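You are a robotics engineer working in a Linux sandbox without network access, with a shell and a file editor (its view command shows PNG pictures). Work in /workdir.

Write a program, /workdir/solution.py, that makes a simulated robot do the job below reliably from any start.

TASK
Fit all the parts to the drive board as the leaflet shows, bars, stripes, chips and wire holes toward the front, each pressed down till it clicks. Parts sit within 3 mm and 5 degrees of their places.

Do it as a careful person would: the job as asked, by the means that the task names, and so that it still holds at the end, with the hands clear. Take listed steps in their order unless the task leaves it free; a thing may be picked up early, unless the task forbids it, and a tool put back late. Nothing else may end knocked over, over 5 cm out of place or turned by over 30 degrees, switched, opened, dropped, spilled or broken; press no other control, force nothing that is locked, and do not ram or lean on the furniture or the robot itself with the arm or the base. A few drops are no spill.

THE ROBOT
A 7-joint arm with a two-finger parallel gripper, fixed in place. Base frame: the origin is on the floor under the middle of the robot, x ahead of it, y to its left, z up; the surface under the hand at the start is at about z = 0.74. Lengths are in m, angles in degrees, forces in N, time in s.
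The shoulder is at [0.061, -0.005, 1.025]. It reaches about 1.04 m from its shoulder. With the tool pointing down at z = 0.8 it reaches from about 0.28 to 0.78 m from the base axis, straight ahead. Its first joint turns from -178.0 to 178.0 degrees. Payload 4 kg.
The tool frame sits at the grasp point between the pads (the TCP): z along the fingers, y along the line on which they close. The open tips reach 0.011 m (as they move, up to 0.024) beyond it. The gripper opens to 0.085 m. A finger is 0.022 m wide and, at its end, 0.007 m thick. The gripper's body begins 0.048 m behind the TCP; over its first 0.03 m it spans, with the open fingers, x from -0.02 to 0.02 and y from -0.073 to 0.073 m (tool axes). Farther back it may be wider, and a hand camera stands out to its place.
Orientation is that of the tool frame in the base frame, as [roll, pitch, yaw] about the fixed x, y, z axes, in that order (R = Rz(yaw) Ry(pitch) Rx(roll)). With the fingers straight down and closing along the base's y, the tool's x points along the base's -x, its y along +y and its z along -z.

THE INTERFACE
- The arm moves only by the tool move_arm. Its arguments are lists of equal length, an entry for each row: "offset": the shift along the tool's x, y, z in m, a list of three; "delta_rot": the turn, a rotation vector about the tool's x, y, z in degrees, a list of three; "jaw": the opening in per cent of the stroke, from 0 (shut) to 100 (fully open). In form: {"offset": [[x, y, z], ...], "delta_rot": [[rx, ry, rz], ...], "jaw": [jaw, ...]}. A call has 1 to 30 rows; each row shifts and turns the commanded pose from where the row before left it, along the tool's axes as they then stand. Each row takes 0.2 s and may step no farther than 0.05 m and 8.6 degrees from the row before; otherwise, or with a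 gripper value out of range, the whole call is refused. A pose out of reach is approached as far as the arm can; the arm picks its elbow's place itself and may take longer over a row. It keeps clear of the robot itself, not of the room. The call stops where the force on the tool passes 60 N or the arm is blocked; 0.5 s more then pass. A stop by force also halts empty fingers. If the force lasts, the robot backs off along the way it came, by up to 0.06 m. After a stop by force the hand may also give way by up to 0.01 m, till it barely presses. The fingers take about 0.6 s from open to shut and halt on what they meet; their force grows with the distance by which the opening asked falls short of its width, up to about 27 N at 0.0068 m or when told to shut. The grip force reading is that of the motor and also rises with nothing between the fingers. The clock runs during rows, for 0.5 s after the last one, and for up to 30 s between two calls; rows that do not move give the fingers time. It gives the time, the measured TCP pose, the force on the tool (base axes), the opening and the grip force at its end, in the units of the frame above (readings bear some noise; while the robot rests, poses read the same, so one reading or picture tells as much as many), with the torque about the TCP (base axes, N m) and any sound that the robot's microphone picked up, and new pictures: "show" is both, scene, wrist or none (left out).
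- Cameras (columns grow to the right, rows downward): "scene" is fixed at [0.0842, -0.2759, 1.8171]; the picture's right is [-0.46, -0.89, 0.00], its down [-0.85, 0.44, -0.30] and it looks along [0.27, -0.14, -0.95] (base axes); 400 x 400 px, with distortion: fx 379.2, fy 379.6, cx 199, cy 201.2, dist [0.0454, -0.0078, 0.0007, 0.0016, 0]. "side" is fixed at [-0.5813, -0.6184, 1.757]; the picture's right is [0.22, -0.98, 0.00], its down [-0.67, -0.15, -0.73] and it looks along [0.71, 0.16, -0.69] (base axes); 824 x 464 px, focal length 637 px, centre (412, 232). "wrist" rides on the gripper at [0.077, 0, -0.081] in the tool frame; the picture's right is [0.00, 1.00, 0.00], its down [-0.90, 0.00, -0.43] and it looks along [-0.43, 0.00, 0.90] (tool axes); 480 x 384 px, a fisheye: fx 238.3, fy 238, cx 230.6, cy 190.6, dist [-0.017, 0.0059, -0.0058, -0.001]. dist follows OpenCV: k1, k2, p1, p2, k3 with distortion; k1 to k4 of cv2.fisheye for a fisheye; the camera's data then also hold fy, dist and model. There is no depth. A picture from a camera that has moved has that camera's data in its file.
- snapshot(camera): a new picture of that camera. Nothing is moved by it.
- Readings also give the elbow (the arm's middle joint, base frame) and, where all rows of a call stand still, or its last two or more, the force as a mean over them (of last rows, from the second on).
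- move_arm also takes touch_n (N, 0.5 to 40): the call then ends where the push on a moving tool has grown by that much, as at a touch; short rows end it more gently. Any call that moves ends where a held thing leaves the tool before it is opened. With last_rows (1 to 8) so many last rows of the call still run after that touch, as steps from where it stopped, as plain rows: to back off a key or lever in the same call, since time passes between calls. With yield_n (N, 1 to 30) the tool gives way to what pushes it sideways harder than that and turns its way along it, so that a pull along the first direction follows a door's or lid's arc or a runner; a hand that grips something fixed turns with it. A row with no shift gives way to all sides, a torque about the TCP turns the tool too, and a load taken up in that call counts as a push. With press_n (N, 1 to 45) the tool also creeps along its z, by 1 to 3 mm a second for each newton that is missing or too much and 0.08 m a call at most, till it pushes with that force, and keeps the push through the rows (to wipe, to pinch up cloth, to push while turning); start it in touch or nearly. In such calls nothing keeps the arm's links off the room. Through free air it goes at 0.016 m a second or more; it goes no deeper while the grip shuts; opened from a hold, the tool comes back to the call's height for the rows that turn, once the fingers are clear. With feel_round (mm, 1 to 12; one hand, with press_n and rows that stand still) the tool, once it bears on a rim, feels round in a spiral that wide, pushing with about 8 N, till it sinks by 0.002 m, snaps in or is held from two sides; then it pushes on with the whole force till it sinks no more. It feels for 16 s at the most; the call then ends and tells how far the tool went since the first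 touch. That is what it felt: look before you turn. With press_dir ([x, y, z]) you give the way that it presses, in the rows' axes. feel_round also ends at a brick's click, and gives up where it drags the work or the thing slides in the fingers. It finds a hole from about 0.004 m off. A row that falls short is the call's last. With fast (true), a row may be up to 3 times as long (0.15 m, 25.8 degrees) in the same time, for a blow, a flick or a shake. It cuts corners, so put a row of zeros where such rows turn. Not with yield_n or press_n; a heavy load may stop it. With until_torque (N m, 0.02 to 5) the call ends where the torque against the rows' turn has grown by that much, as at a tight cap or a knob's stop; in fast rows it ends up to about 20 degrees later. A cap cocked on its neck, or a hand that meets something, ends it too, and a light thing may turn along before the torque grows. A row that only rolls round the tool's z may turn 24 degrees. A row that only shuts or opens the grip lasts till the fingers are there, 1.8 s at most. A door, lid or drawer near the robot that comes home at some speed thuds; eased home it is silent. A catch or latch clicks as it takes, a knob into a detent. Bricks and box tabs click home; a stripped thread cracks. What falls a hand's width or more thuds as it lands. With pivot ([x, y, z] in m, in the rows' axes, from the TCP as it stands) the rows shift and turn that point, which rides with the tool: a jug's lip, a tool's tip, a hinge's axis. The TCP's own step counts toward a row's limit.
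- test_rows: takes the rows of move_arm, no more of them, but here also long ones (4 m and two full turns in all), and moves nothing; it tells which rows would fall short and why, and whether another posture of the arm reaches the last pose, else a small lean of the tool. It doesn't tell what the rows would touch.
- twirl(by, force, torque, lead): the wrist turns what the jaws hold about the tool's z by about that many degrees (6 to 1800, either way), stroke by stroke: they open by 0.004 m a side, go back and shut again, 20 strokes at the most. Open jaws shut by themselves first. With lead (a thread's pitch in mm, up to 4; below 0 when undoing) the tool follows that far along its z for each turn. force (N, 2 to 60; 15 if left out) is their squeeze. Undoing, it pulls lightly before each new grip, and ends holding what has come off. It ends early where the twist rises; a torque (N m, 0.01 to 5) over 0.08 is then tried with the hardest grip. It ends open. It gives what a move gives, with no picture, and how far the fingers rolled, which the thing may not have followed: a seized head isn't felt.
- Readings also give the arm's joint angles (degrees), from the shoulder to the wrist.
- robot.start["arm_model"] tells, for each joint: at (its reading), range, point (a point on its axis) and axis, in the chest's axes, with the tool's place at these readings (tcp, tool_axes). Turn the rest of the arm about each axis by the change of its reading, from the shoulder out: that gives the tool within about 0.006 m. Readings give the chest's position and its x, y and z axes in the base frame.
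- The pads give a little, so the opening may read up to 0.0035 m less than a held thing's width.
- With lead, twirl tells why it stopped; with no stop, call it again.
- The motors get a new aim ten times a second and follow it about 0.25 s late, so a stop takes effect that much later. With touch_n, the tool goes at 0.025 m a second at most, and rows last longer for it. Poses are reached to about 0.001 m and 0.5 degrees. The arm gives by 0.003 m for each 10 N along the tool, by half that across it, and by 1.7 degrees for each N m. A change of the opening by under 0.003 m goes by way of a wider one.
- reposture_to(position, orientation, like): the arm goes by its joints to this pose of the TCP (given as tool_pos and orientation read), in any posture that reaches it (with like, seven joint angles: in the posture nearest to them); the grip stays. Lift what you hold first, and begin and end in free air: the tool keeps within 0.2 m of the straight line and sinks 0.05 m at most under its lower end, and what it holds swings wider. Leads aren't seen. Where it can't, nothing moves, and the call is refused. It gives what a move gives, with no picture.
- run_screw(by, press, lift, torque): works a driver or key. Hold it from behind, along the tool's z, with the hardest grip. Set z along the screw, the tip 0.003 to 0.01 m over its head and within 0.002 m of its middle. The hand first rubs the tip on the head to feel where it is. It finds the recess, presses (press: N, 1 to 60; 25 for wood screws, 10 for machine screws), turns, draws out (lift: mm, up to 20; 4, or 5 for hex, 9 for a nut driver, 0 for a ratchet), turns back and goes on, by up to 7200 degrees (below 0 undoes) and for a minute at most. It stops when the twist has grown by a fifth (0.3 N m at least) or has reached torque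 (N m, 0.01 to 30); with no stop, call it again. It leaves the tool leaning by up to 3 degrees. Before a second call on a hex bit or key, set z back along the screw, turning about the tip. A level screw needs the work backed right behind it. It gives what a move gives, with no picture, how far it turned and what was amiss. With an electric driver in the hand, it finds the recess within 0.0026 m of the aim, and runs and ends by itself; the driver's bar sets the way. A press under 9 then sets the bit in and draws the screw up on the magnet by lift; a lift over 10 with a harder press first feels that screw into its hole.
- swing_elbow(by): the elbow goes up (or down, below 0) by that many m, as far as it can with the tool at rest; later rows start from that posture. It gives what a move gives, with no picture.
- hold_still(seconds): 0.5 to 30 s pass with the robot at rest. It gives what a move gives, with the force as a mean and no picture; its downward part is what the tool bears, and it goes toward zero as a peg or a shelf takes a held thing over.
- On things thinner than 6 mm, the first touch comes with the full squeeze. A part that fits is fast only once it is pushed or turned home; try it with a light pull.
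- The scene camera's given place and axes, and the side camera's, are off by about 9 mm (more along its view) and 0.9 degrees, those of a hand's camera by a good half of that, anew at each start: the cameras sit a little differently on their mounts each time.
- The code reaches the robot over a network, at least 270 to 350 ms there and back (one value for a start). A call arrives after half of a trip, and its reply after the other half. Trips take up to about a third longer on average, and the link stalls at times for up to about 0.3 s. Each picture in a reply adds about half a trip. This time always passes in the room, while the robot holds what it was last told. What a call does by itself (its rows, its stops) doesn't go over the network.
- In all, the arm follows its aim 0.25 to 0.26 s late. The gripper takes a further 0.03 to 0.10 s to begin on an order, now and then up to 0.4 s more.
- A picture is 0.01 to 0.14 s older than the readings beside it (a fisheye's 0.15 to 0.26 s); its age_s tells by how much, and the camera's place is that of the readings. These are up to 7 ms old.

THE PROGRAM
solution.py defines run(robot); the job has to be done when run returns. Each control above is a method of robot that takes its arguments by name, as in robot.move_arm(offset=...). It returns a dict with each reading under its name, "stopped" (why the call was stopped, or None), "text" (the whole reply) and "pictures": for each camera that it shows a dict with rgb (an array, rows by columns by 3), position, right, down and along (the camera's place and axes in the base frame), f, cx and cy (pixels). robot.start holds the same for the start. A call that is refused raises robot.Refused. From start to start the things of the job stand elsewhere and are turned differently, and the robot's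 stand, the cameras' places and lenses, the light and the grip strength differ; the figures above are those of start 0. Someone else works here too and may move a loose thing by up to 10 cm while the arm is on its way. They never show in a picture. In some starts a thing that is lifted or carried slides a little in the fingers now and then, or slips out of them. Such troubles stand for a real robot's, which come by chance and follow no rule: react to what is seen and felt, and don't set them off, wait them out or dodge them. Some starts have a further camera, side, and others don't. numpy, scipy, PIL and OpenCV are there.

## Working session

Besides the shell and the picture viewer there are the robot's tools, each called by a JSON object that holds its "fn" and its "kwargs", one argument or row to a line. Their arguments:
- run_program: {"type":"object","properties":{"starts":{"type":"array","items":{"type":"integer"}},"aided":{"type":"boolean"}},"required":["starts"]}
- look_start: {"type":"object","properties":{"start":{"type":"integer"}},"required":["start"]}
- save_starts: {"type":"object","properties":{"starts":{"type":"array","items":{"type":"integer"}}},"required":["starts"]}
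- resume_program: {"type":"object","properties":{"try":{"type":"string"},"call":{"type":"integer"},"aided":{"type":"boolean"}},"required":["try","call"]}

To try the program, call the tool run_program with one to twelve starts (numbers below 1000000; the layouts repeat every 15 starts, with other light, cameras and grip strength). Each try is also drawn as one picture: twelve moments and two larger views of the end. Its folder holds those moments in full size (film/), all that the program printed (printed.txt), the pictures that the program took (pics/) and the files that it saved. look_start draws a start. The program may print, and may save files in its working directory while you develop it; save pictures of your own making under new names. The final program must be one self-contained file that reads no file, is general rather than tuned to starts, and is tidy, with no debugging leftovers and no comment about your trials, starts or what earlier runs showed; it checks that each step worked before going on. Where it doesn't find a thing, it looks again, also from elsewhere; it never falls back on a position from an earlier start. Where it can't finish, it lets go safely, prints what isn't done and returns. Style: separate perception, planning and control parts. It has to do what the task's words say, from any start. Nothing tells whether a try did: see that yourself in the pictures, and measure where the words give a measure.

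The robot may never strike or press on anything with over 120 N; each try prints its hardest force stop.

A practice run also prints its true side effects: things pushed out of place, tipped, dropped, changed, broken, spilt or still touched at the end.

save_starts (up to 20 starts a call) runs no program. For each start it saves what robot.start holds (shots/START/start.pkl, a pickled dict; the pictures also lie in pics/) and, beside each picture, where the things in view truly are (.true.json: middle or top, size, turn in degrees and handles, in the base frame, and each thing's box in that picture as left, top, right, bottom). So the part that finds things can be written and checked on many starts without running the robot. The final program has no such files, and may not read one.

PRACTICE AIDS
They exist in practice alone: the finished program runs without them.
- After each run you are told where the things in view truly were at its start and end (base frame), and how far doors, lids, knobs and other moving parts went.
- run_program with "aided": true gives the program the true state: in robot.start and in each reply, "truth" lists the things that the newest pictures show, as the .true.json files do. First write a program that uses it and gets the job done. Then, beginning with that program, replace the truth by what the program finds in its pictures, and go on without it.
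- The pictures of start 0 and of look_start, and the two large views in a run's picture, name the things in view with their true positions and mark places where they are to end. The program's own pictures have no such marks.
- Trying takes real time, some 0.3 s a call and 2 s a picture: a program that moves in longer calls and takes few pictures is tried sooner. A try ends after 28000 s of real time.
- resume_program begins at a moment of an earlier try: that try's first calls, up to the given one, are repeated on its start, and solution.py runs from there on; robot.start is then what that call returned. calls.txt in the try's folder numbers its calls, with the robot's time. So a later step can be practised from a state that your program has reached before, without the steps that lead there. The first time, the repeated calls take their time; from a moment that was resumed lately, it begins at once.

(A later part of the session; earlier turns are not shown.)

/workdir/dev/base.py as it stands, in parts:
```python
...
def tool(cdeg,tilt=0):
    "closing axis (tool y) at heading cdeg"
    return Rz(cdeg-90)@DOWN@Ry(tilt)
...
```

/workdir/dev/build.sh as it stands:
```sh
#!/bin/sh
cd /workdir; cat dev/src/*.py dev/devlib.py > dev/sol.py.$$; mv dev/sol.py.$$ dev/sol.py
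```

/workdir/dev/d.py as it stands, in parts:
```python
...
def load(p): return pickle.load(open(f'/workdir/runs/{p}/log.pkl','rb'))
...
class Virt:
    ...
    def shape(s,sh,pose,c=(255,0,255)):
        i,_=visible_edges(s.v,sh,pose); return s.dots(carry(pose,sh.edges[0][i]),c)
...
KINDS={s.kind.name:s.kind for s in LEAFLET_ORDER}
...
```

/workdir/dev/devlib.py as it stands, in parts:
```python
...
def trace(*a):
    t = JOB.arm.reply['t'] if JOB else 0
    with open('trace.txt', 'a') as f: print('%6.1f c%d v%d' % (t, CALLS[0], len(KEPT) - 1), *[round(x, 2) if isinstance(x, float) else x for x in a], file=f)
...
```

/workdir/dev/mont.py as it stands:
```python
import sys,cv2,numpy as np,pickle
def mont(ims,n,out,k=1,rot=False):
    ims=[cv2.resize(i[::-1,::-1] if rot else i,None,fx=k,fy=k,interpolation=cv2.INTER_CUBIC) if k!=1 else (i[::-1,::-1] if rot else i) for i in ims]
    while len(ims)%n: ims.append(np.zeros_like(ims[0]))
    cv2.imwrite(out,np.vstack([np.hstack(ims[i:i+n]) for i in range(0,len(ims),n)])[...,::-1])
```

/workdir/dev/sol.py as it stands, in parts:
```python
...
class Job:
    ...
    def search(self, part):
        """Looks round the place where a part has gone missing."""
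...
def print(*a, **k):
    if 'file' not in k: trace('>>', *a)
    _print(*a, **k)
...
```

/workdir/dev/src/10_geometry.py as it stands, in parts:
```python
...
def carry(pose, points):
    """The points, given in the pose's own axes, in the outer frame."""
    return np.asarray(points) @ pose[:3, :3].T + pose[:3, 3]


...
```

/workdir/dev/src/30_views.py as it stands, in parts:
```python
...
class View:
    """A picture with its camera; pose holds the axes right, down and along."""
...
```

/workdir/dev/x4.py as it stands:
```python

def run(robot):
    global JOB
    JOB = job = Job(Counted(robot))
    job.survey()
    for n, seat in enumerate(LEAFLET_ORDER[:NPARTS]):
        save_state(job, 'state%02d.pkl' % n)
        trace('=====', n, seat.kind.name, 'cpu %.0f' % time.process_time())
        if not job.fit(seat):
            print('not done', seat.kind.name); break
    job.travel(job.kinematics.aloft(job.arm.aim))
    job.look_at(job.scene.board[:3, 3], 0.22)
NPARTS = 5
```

```bash
cd /workdir
cut -c1-260 runs/012_start12/trace.txt
```

```text
  32.7 c20 v4 board [557.   89.7 740. ] -89.76 [-0.7  1.7 -0.4] [0.4 0.5 0.1] 0.87
  56.9 c35 v7 miss [-2.3  1.7 -1.1] [  63.7   28.6   27.    95.5   -7.5   67.  -141.7]
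  92.7 c61 v14 parts 19 of 19 sought ['film capacitor', 'film capacitor', 'red fuse', 'blue fuse']
  92.7 c61 v14 ===== 0 film capacitor cpu 58
 128.5 c65 v15 see film capacitor 1 at [449. -20.   7.] tilt 90 flat col 0.91 edge 0.60 top 349 front inf moved [-1.2  0.5 -0.1][-0.   0.   0.3]
 136.1 c69 v16 see film capacitor 2 at [449. -19.   7.] tilt 90 flat col 0.86 edge 0.67 top 606 front inf moved [ 0.3  0.  -0.1][ 0.  -0.  -0.6]
 136.1 c69 v16 plan film capacitor x w32 lean -0>0 gaps 6.0 6.0 cost 6.4 
 147.1 c74 v17 see film capacitor 3 at [449. -20.   7.] tilt 90 flat col 0.86 edge 0.71 top 629 front inf moved [-0.1 -0.  -0.1][-0.  0. -0.]
 152.5 c77 v17 grasp None [-0.3 -0.   0.5] [-0.6 -0.6  0.9]
 154.2 c78 v17 closed 32.4 32.0 [ 0.1  0.1 -0. ] 43.5
 161.3 c83 v18 held (8656, np.float64(0.79), np.float64(0.86), '[-0.9  0.6  0.7][ 0.7  2.1 -0.5]') (8534, np.float64(0.8), np.float64(0.86), '[-1.9  0.4  1.9][ 0.6  1.8 -0.6]')
 166.3 c86 v18 put stopped in row 5: the force on the tool changed by as much as was asked; the commanded pose now lies on the row's line, as far along as the tool got [-0.4 -1.2 -0.2] [-0.4  0.5 -0.1]
 177.3 c94 v19 see film capacitor 1 at [ 501. -270.    7.] tilt 90 flat col 0.96 edge 0.76 top 362 front inf moved [-0.8 -1.1  0.1][-0.1  0.2 -0.1]
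 184.1 c98 v20 see film capacitor 2 at [ 501. -270.    7.] tilt 91 col 0.79 edge 0.76 top 1385 front inf moved [ 0.1 -0.  -0.2][ 0.5 -1.1 -0.2]
 184.1 c98 v20 plan film capacitor x w32 lean 61>-30 gaps 6.0 6.0 cost 2.7 FINAL
 193.7 c103 v21 see film capacitor 3 at [ 501. -270.    7.] tilt 90 flat col 0.79 edge 0.76 top 1047 front inf moved [-0.1 -0.1  0.2][-0.5  1.1  0.2]
 199.0 c106 v21 grasp None [0.8 1.5 0.4] [-0.1  1.1  0. ]
 200.7 c107 v21 closed 31.9 32.0 [ 0. -0. -0.] 43.0
 210.1 c112 v22 held (-2659, np.float64(-0.26), np.float64(0.0), '[0. 0. 0.][0. 0. 0.]') (-2041, np.float64(-0.22), np.float64(0.0), '[-1.5  0.   3. ][0. 6. 0.]')
 210.1 c112 v22 board seen [ 0.4 -0.1  0.4][ 0.  -0.2  0.1]
 213.6 c114 v22 down stopped in row 4: the force on the tool changed by as much as was asked; the commanded pose now lies on the row's line, as far along as the tool got [1.1 0.7 6.5] [-2.5  0.5  0.1] []
 216.6 c115 v22 pressed stopped in row 3: it sank and bears again, or is held from two sides; the commanded pose is now the measured one [1.  0.7 1. ] [-3.2  0.2  8.5] ['heard: snap'] ["joints allow a turn about the tool's z of: [190.0, -200.0]", 'the tool wen
 217.8 c116 v22 relaxed [1.  0.7 1. ] [-0.5 -0.1  0.4]
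 221.2 c118 v22 ===== 1 film capacitor cpu 61
 230.4 c123 v23 see film capacitor 1 at [-408. -102.    7.] tilt 90 flat col 0.79 edge 0.78 top 342 front inf moved [-0.   0.1 -0.1][-0.   0.   0.1]
 240.3 c127 v24 see film capacitor 2 at [-408. -103.    7.] tilt 90 flat col 0.82 edge 0.71 top 465 front inf moved [-0.1  0.1 -0.1][ 0.  -0.  -0.1]
 240.3 c127 v24 plan film capacitor x w32 lean 0>-0 gaps 6.0 6.0 cost 8.3 
 254.0 c133 v25 see film capacitor 3 at [-408. -103.    7.] tilt 90 flat col 0.79 edge 0.76 top 932 front inf moved [ 0.  0. -0.][-0.  0.  0.]
 259.4 c136 v25 grasp None [ 0.7  0.6 -1.1] [ 0.1  0.1 -0.6]
 261.0 c137 v25 closed 31.9 32.0 [-0.  -0.1  0. ] 44.0
 276.3 c142 v25 miss [-3.5  0.1  2.1] [-45.2  42.8  24.3 101.1 -24.8  41.5 -54.6]
 279.0 c144 v26 held (8964, np.float64(0.8), np.float64(0.86), '[0.3 0.9 1.2][ 0.3  2.6 -0.2]') (8924, np.float64(0.82), np.float64(0.78), '[-0.6  0.7  2.4][-0.1 -3.  -0.4]')
 284.1 c147 v26 put stopped in row 6: the force on the tool changed by as much as was asked; the commanded pose now lies on the row's line, as far along as the tool got [ 3.3  0.2 -0.8] [ 0.6 -0.8  0.1]
 295.0 c155 v27 see film capacitor 1 at [ 499. -267.    7.] tilt 90 flat col 0.95 edge 0.74 top 432 front inf moved [-0.6 -1.3  0.8][0.  0.1 0. ]
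 301.9 c159 v28 see film capacitor 2 at [ 499. -267.    7.] tilt 90 flat col 0.79 edge 0.68 top 1137 front inf moved [ 0.1 -0.1 -0.1][-0.   0.  -0.4]
 301.9 c159 v28 plan film capacitor x w32 lean -45>45 gaps 6.0 2.5 cost 5.2 FINAL
 310.5 c164 v29 see film capacitor 3 at [ 499. -267.    7.] tilt 90 flat col 0.76 edge 0.68 top 1243 front inf moved [ 0.  0. -0.][ 0.  -0.   0.2]
 316.2 c167 v29 grasp None [ 0.3 -0.5 -1.1] [-0.4 -0.3  0.2]
 317.8 c168 v29 closed 31.7 32.0 [ 0.1 -0.1 -0. ] 43.7
 327.6 c172 v29 miss [-2.8 -0.3  2.1] [-36.4  62.2 -65.1 139.7 -42.5 -69.1  58.7]
 330.2 c174 v30 held (4673, np.float64(0.68), np.float64(0.43), '[-0.7  0.9 -0.5][ 0.4 -3.3  0.2]') (5403, np.float64(0.69), np.float64(0.8), '[ 0.8 -0.2 -3.7][ 0.2  2.6 -0.5]')
 330.2 c174 v30 board seen [-0.4  0.1  0.4][0.1 0.1 0. ]
 334.3 c176 v30 down stopped in row 5: the force on the tool changed by as much as was asked; the commanded pose now lies on the row's line, as far along as the tool got [0.3 0.1 5.4] [ 0.3  1.3 -4. ] ['heard: snap']
 351.7 c177 v30 pressed None [-2.4  0.8  3.2] [-0.9 -0.8  8.2] ['heard: snap'] ["joints allow a turn about the tool's z of: [280.0, -300.0]", 'the tool went since the first touch: [-0.0026, 0.0008, -0.0014]']
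 357.5 c182 v30 relaxed [-2.1  0.4  3.5] [2.3 4.4 1. ]
 361.2 c184 v30 ===== 2 red fuse cpu 64
 367.7 c188 v30 miss [2.3 1.7 4. ] [ -49.8   56.3  -66.7  118.8 -114.3  -56.5  117.5]
 370.4 c190 v31 see red fuse 1 at [ 141. -115.    4.] tilt 90 flat col 0.65 edge 0.68 top 1016 front inf moved [-0.7  0.6 -0.2][-0.   0.  -0.5]
 377.8 c193 v31 miss [4.  1.  4.2] [ -38.2   38.8  -37.2  123.4 -131.8  -23.3  -14. ]
 380.5 c195 v32 see red fuse 2 at [ 141. -115.    5.] tilt 88 col 0.67 edge 0.70 top 2351 front inf moved [0.3 0.1 0.5][-0.  -2.4 -0. ]
 380.5 c195 v32 plan red fuse x w28 lean -5>-8 gaps 6.0 6.0 cost 7.8 
 391.1 c199 v32 miss [3.1 0.9 4.6] [ -48.3   62.1  -73.9  107.4 -118.8  -71.7  130.3]
 393.8 c201 v33 see red fuse 3 at [ 141. -115.    4.] tilt 90 flat col 0.59 edge 0.67 top 3978 front inf moved [-0.1 -0.  -0.4][0.  2.4 0.1]
 399.6 c204 v33 grasp stopped in row 5: the force on the tool changed by as much as was asked; the commanded pose now lies on the row's line, as far along as the tool got [-3.  -1.  -2.2] [-0.4 -0.1  0.3]
 401.2 c205 v33 >> Setback: a finger touched something on the way to the red fuse.
 407.4 c210 v34 see red fuse 1 at [ 141. -115.    4.] tilt 86 col 0.46 edge 0.87 top 530 front inf moved [ 0.3 -0.1 -0.6][ 1.3 -4.4 -0.3]
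 415.8 c214 v35 see red fuse 2 at [ 141. -115.    4.] tilt 86 col 0.60 edge 0.76 top 2496 front inf moved [0.2 0.1 0.4][-0.7  0.3  0.2]
 415.8 c214 v35 plan red fuse x w28 lean 3>8 gaps 6.0 6.0 cost 8.0 
 423.6 c219 v36 see red fuse 3 at [ 141. -115.    4.] tilt 86 col 0.66 edge 0.77 top 4149 front inf moved [-0.   0.1 -0. ][-0.3  0.   0.1]
 429.1 c222 v36 grasp None [-1.1  0.1 -0.5] [ 0.3  0.  -0.2]
 430.8 c223 v36 closed 28.9 28.0 [0.2 0.1 0.3] 43.9
 432.3 c227 v36 reposture [ -31.4   42.8  -35.3  111.8 -143.2  -41.   -27. ] would fall short: row 14, 15, 16 (row 14: joint 7 at its end (1 is at the shoulder); short by 0.028 m and 14.0 degrees; another posture of the arm reaches the last pose)
 438.0 c231 v36 >> Setback: the arm finds no way to its goal.
 449.0 c237 v36 put stopped in row 4: the force on the tool changed by as much as was asked; the commanded pose now lies on the row's line, as far along as the tool got [-0.6 -0.1  1. ] [-0.1 -0.8  0.6]
 459.7 c245 v37 see red fuse 1 at [ 500. -277.    4.] tilt 90 flat col 0.69 edge 0.62 top 2920 front inf moved [ 0.3 -0.3 -0.8][-0.   0.   0.2]
 467.2 c249 v38 see red fuse 2 at [ 500. -277.    4.] tilt 90 flat col 0.61 edge 0.63 top 4816 front inf moved [-0.  -0.1 -0.1][ 0.  -0.   0.1]
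 467.2 c249 v38 plan red fuse x w28 lean 60>-30 gaps 6.0 6.0 cost 4.0 FINAL
 477.3 c254 v39 see red fuse 3 at [ 500. -278.    4.] tilt 90 flat col 0.62 edge 0.72 top 5973 front inf moved [-0.2 -0.   0.1][-0.   0.  -0.2]
 482.7 c257 v39 grasp None [ 0.5  0.5 -0.2] [-0.6  0.9 -0.5]
 484.3 c258 v39 closed 28.8 28.0 [0.2 0.1 0. ] 43.9
 494.7 c263 v40 held (-3424, np.float64(-0.45), np.float64(0.65), '[-1.1  0.9 -0.6][-0.1 -1.6  0. ]') (-2022, np.float64(-0.39), np.float64(0.0), '[-9.  -0.   1.5][  0. -36.  -0.]')
 494.7 c263 v40 board seen [ 0.8 -0.1  0.8][ 0.  -0.2 -0. ]
 498.8 c265 v40 down stopped in row 7: the force on the tool changed by as much as was asked; the commanded pose now lies on the row's line, as far along as the tool got [-0.2  0.4  7.6] [ 1.1  0.7 -1. ] []
 502.6 c266 v40 pressed stopped in row 3: it sank and bears again, or is held from two sides; the commanded pose is now the measured one [ 1.6  0.7 -1.3] [0.7 1.3 8.5] ['heard: snap'] ["joints allow a turn about the tool's z of: [340.0, -40.0]", 'the tool went
 503.8 c267 v40 relaxed [ 1.6  0.7 -1.3] [-0.1  0.   0.3]
 507.1 c269 v40 ===== 3 blue fuse cpu 69
 515.5 c274 v41 see blue fuse 1 at [-286. -178.    4.] tilt 90 flat col 0.78 edge 0.68 top 2954 front inf moved [-0.3  0.2 -0.2][-0.   0.   0.2]
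 522.3 c278 v42 see blue fuse 2 at [-286. -178.    4.] tilt 90 flat col 0.70 edge 0.73 top 5194 front inf moved [ 0.1  0.  -0.1][ 0. -0.  0.]
 522.3 c278 v42 plan blue fuse x w28 lean 45>-45 gaps 6.0 2.5 cost 6.6 FINAL
 525.4 c282 v42 reposture [  26.8   73.1  -69.    73.5 -117.9  -95.3  165.8] would fall short: row 6, 7, 8, 9, 10, 11, 12, 13, 14, 15, 16, 17 (row 6: joint 6, 7 at its end (1 is at the shoulder); short by 0.007 m and 6.0 degrees; another posture of the arm rea
 550.2 c290 v43 see blue fuse 3 at [-286. -178.    4.] tilt 90 flat col 0.75 edge 0.76 top 7215 front inf moved [-0.2  0.1  0. ][-0.  0. -0.]
 555.5 c293 v43 grasp None [ 0.7 -0.   0.4] [-0.7  0.4 -0.2]
 557.2 c294 v43 closed 28.8 28.0 [0.1 0.1 0. ] 43.5
 567.6 c299 v44 held (-3584, np.float64(-0.45), np.float64(0.0), '[0. 0. 0.][0. 0. 0.]') (-3354, np.float64(-0.42), np.float64(0.0), '[-1.5 -0.  -0. ][0. 6. 0.]')
 567.6 c299 v44 board seen [0.8 0.2 0.3][ 0.1 -0.2 -0.1]
 571.8 c301 v44 down stopped in row 7: the force on the tool changed by as much as was asked; the commanded pose now lies on the row's line, as far along as the tool got [-0.1  0.4  7.8] [ 1.5  0.8 -0.3] []
 574.9 c302 v44 pressed stopped in row 3: it sank and bears again, or is held from two sides; the commanded pose is now the measured one [ 0.5  0.4 -1.3] [0.  1.5 7.3] ['heard: snap'] ["joints allow a turn about the tool's z of: [190.0, -180.0]", 'the tool wen
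 576.1 c303 v44 relaxed [ 0.5  0.4 -1.3] [-0.1  0.5  0.3]
 579.4 c305 v44 ===== 4 orange fuse cpu 71
 587.6 c310 v45 see orange fuse 1 at [  35. -161.    4.] tilt 90 flat col 0.71 edge 0.71 top 2900 front inf moved [-0.2  0.4 -0.2][-0.   0.  -0.5]
 595.3 c314 v46 see orange fuse 2 at [  35. -161.    4.] tilt 90 flat col 0.71 edge 0.71 top 5519 front inf moved [-0.   0.1  0.1][ 0.  -0.  -0.2]
 595.3 c314 v46 plan orange fuse x w28 lean -7>-8 gaps 6.0 6.0 cost 9.3 
 605.5 c319 v47 see orange fuse 3 at [  35. -161.    4.] tilt 90 flat col 0.72 edge 0.73 top 7573 front inf moved [ 0.1  0.1 -0. ][-0.  0. -0.]
 610.8 c322 v47 grasp None [0.5 0.3 0.4] [-0.4  0.4  0.7]
 612.5 c323 v47 closed 28.7 28.0 [ 0.1 -0.   0.1] 43.5
 620.8 c327 v47 miss [ 1.3 -1.6 -1.9] [-41.7  41.5  21.7 101.1 -10.   40.4  93.1]
 623.5 c329 v48 held (3942, np.float64(0.41), np.float64(0.77), '[-0.3  0.6 -0.1][-0.3 -2.3 -0.4]') (3980, np.float64(0.42), np.float64(0.8), '[-1.1  0.5  1.1][-0.2 -3.4 -0.1]')
 628.9 c332 v48 put stopped in row 6: the force on the tool changed by as much as was asked; the commanded pose now lies on the row's line, as far along as the tool got [0.4 0.2 0.5] [0.2 0.1 0.9]
 639.5 c340 v49 see orange fuse 1 at [ 497. -267.    3.] tilt 86 col 0.77 edge 0.83 top 2565 front inf moved [-0.1  0.3 -1.2][-0.7  4.4 -1. ]
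 646.5 c344 v50 see orange fuse 2 at [ 497. -266.    4.] tilt 90 flat col 0.69 edge 0.76 top 5181 front inf moved [0.5 0.2 0.8][ 0.8 -4.4  0.5]
 646.5 c344 v50 plan orange fuse x w28 lean 52>-38 gaps 6.0 2.5 cost 5.3 FINAL
 655.9 c349 v51 see orange fuse 3 at [ 497. -266.    4.] tilt 90 flat col 0.72 edge 0.80 top 6657 front inf moved [0. 0. 0.][-0.   0.   0.1]
 661.4 c352 v51 grasp None [0.4 0.3 0.2] [-0.3  0.  -0.2]
 663.5 c353 v51 closed 28.8 28.0 [0.  0.1 0.1] 43.8
 672.8 c358 v52 held (-4394, np.float64(-0.55), np.float64(0.0), '[0. 0. 0.][0. 0. 0.]') (-2643, np.float64(-0.49), np.float64(0.0), '[-9. -0.  3.][  0. -42.   0.]')
 672.8 c358 v52 board seen [-0.3  0.6  0.2][ 0.2 -0.  -0.3]
 676.8 c360 v52 down stopped in row 7: the force on the tool changed by as much as was asked; the commanded pose now lies on the row's line, as far along as the tool got [ 1.5 -0.1  7.4] [ 0.4  0.3 -2.1] []
 689.5 c361 v52 pressed stopped in row 3: it sank and bears again, or is held from two sides; the commanded pose is now the measured one [ 2.2 -1.1  0.1] [ 0.3 -0.3  7.9] ['heard: snap'] ["joints allow a turn about the tool's z of: [200.0, -190.0]", 'the tool 
 690.8 c362 v52 relaxed [ 2.3 -1.1  0. ] [-0.4  0.3  0.3]
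```

```bash
cd /workdir && python - <<'E'
import re
L=open('runs/012_start12/replies.txt').read().splitlines()
for a,b in ((138,148),(184,205)):
  for l in L[a-1:b]:
    if 'test_rows' in l: print(l[:60]); continue
    g=lambda k: (re.search(k+r': (\[.*?\]|[\d.]+)',l) or [0,''])[1]
    print(l.split('}')[0].replace("'delta_rot'",'').replace("'offset': ",'')[:70],g('t'),g('tool_pos'),g('joint angles'))
print(L[114][-330:]); print(L[176][-330:])
E
cd dev; cat >> d.py <<'E'
def kept(run,n):
    d=pickle.load(open('/workdir/runs/%s/views/%03d.pkl'%(run,n),'rb')); v=View.__new__(View); v.__dict__.update(d); v.rgb=v.rgb.astype(np.float32); return v
E
python - <<'E'
from d import *
ims=[]
for n in (18,22,30,40,44,52):
    v=kept('012_start12',n); name,grip,w=v.scene['load']; k=KINDS[name]; im=v.rgb.astype(np.uint8).copy()
    P=v.tool@grip; c=carry(P,k.shape.middle)
    ims.append(cv2.resize(im,(400,320)))
    ims.append(np.pad(Virt(v,c,0.035,320).shape(k.shape,P).im,((0,0),(0,80),(0,0))))
mont(ims,4,'../v/t.png')
E
```

```text
138 move_arm {3, : 3, 'jaw': 3 262.4 [0.4564, 0.4971, 0.7823] [51.8, 58.8, 1.4, 59.9, -1.6, 61.2, -67.7]
139 test_rows {'offset': 17, 'delta_rot': 17, 'jaw': 17} eve
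140 move_arm {30, : 30, 'jaw': 30 270.5 [0.5901, -0.1193, 0.8412] [-3.8, 43.4, 15.8, 82.8, -13.2, 55.6, -63.0]
141 move_arm {14, : 14, 'jaw': 14 274.9 [0.2903, -0.4119, 0.7853] [-45.2, 42.8, 24.3, 101.1, -24.8, 41.6, -54.6]
142 move_arm {2, : 2, 'jaw': 2 276.3 [0.2904, -0.4118, 0.7853] [-45.2, 42.8, 24.3, 101.1, -24.8, 41.5, -54.6]
143 move_arm {4, : 4, 'jaw': 4 278.0 [0.2904, -0.4118, 0.7853] [-45.2, 42.8, 24.3, 101.1, -24.8, 41.5, -54.6]
144 move_arm {1, : 1, 'jaw': 1, 'show': 'wrist' 279.0 [0.2904, -0.4118, 0.7853] [-45.2, 42.8, 24.3, 101.1, -24.8, 41.5, -54.6]
145 move_arm {1, : 1, 'jaw': 1 280.3 [0.2907, -0.4125, 0.7803] [-48.2, 43.5, 22.3, 100.2, -26.4, 42.7, -52.4]
146 move_arm {4, : 4, 'jaw': 4, 'touch_n': 2 282.0 [0.2905, -0.4119, 0.7694] [-48.5, 44.5, 21.7, 100.7, -27.2, 41.1, -51.7]
147 move_arm {7, : 7, 'jaw': 7, 'touch_n': 2 284.1 [0.2904, -0.4125, 0.7656] [-48.7, 45.0, 21.5, 100.6, -27.4, 40.7, -51.5]
148 move_arm {2, : 2, 'jaw': 2 285.4 [0.2903, -0.4125, 0.7656] [-48.7, 45.0, 21.5, 100.6, -27.4, 40.7, -51.6]
184 move_arm {4, : 4, 'jaw': 4 361.2 [0.5368, 0.0253, 0.8348] [-34.9, 56.3, -61.7, 140.2, -43.2, -64.7, 53.1]
185 move_arm {3, : 3, 'jaw': 3 363.1 [0.5367, 0.0254, 0.835] [-34.9, 56.3, -61.7, 140.3, -43.2, -64.7, 53.1]
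186 test_rows {'offset': 10, 'delta_rot': 10, 'jaw': 10} eve
187 move_arm {9, : 9, 'jaw': 9 366.4 [0.4226, -0.0514, 0.7932] [-50.5, 55.4, -68.0, 118.7, -115.7, -57.2, 118.3]
188 move_arm {2, : 2, 'jaw': 2 367.7 [0.4237, -0.0518, 0.7841] [-49.8, 56.3, -66.7, 118.8, -114.3, -56.5, 117.5]
189 move_arm {4, : 4, 'jaw': 4 369.4 [0.4237, -0.0518, 0.7842] [-49.8, 56.3, -66.7, 118.8, -114.2, -56.4, 117.5]
190 move_arm {1, : 1, 'jaw': 1, 'show': 'wrist' 370.4 [0.4237, -0.0518, 0.7842] [-49.8, 56.3, -66.7, 118.8, -114.2, -56.4, 117.5]
191 test_rows {'offset': 24, 'delta_rot': 24, 'jaw': 24} eve
192 move_arm {23, : 23, 'jaw': 23 376.5 [0.4466, -0.0496, 0.7897] [-38.8, 38.5, -38.1, 123.2, -132.5, -24.1, -13.4]
193 move_arm {2, : 2, 'jaw': 2 377.8 [0.4465, -0.0489, 0.786] [-38.2, 38.8, -37.2, 123.4, -131.8, -23.3, -14.0]
194 move_arm {4, : 4, 'jaw': 4 379.4 [0.4465, -0.0491, 0.7861] [-38.2, 38.8, -37.2, 123.4, -131.7, -23.3, -14.0]
195 move_arm {1, : 1, 'jaw': 1, 'show': 'wrist' 380.5 [0.4465, -0.0491, 0.7861] [-38.2, 38.8, -37.2, 123.4, -131.7, -23.3, -14.0]
196 move_arm {3, : 3, 'jaw': 3 383.7 [0.4465, -0.0491, 0.7861] [-38.2, 38.8, -37.2, 123.4, -131.7, -23.3, -14.0]
197 test_rows {'offset': 13, 'delta_rot': 13, 'jaw': 13} eve
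198 move_arm {24, : 24, 'jaw': 24 389.8 [0.4508, -0.0522, 0.8071] [-48.3, 62.2, -73.9, 107.4, -118.8, -71.8, 130.4]
199 move_arm {2, : 2, 'jaw': 2 391.1 [0.4508, -0.0524, 0.8072] [-48.3, 62.1, -73.9, 107.4, -118.8, -71.7, 130.3]
200 move_arm {4, : 4, 'jaw': 4 392.7 [0.4508, -0.0524, 0.8072] [-48.3, 62.1, -73.9, 107.4, -118.8, -71.7, 130.3]
201 move_arm {1, : 1, 'jaw': 1, 'show': 'wrist' 393.8 [0.4508, -0.0524, 0.8072] [-48.3, 62.1, -73.9, 107.4, -118.8, -71.7, 130.3]
202 move_arm {2, : 2, 'jaw': 2 395.5 [0.4517, -0.0519, 0.7962] [-46.8, 63.9, -72.5, 105.2, -119.5, -73.1, 131.5]
203 move_arm {6, : 6, 'jaw': 6, 'touch_n': 3 397.5 [0.4472, -0.0524, 0.77] [-46.5, 66.4, -70.6, 106.8, -116.1, -71.0, 129.5]
204 move_arm {5, : 5, 'jaw': 5, 'touch_n': 3 399.6 [0.4477, -0.0525, 0.7641] [-46.3, 66.9, -70.0, 107.0, -115.5, -70.4, 129.2]
205 move_arm {4, : 4, 'jaw': 4 401.2 [0.4513, -0.0535, 0.7935] [-47.0, 64.2, -72.4, 105.4, -119.0, -72.9, 131.3]
t the tool's z of: [190.0, -200.0] | the tool went since the first touch: [0.0, 0.0001, -0.0042] | chest position: [-0.0, -0.0, 1.0247] | chest axes: [[1.0, 0.0, 0.0], [0.0, 1.0, 0.0], [0.0, 0.0, 1.0]] | heard: snap | stopped in row 3: it sank and bears again, or is held from two sides; the commanded pose is now the measured one
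gles: [-32.6, 63.0, -58.2, 141.0, -36.3, -70.9, 51.1] | elbow: [0.3684, -0.2079, 1.2218] | joints allow a turn about the tool's z of: [280.0, -300.0] | the tool went since the first touch: [-0.0026, 0.0008, -0.0014] | chest position: [-0.0001, -0.0, 1.0247] | chest axes: [[1.0, 0.0, 0.0001], [0.0, 1.0, 0.0], [-0.0001, 0.0, 1.0]]
```

View /workdir/v/t.png

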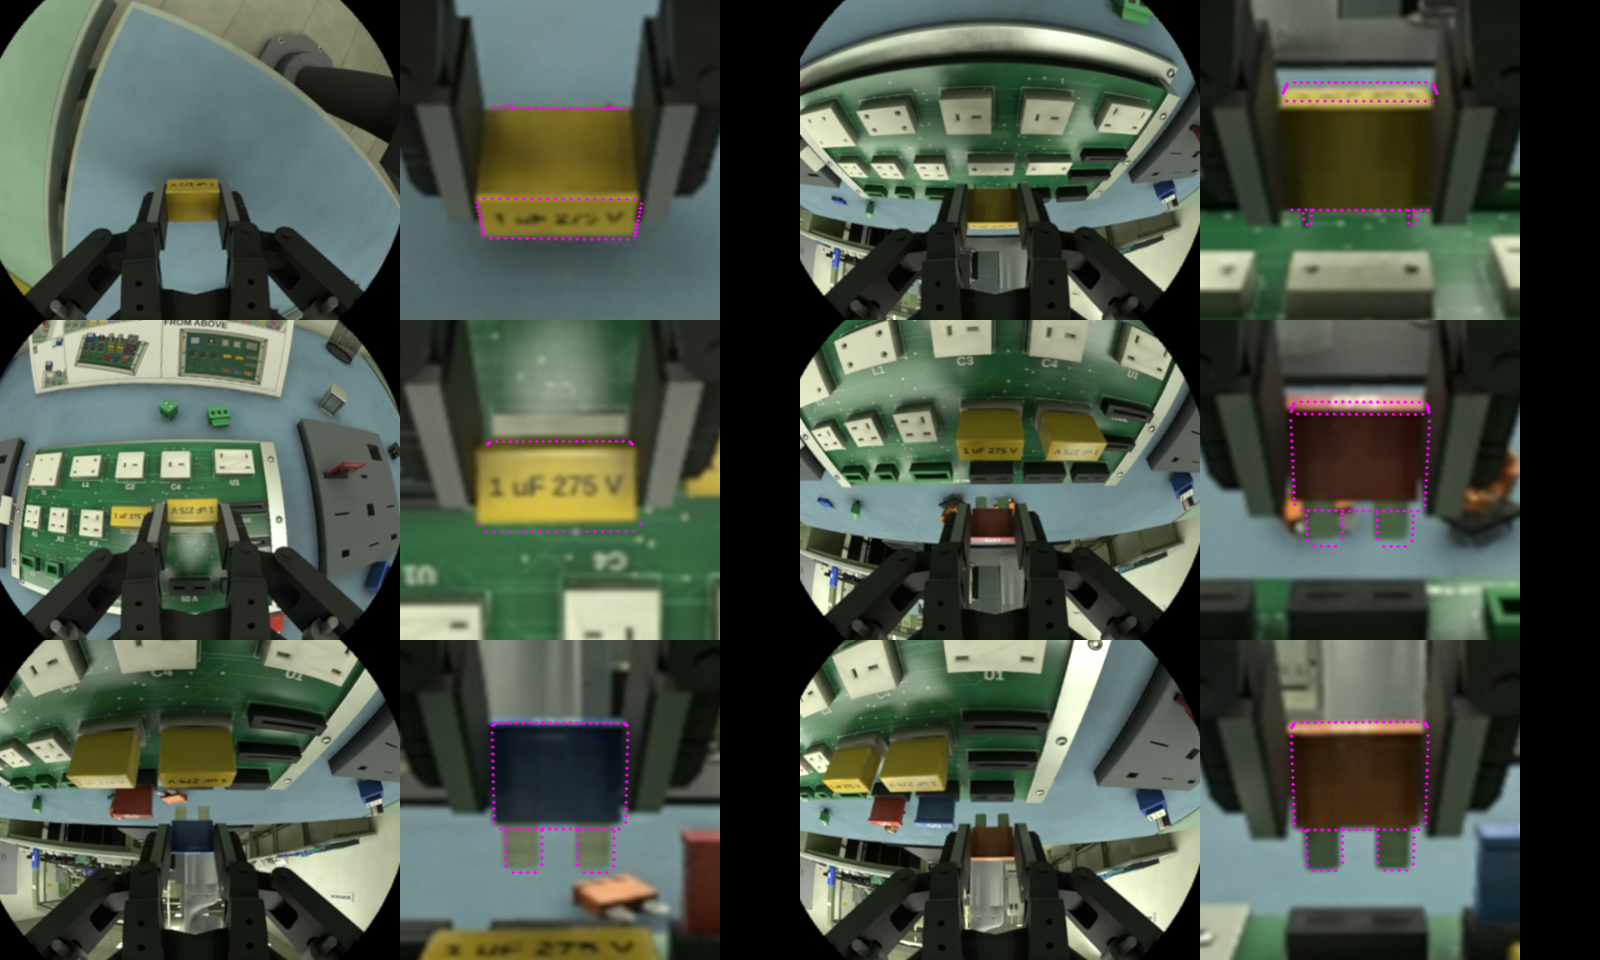

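```bash
cd /workdir; wc -l dev/src/*; ls dev
```

```text
    17 dev/src/00_head.py
   240 dev/src/10_geometry.py
   210 dev/src/20_catalogue.py
   154 dev/src/30_views.py
   119 dev/src/35_board.py
    96 dev/src/40_colour.py
   125 dev/src/45_furniture.py
   362 dev/src/50_parts.py
    41 dev/src/55_scene.py
    98 dev/src/60_kinematics.py
   258 dev/src/70_grasps.py
    45 dev/src/75_routes.py
    90 dev/src/80_arm.py
   321 dev/src/85_job.py
  2176 total
ba0.py
ba1.py
ba2.py
base.py
build.sh
camu.py
crop.py
d.py
devlib.py
ed.py
ex1.py
fitc.py
gt.py
m1.py
m2.py
m3.py
m4.py
m5.py
m6.py
meas.py
mk.sh
mont.py
p1.py
p2.py
pl.py
px.py
q1.py
q2.py
q3.py
q4.py
sol.py
src
t1.py
t2.py
t3.py
t4.py
t5.py
t6.py
t7.py
t8.py
t9.py
x1.py
x2.py
x3.py
x4.py
```

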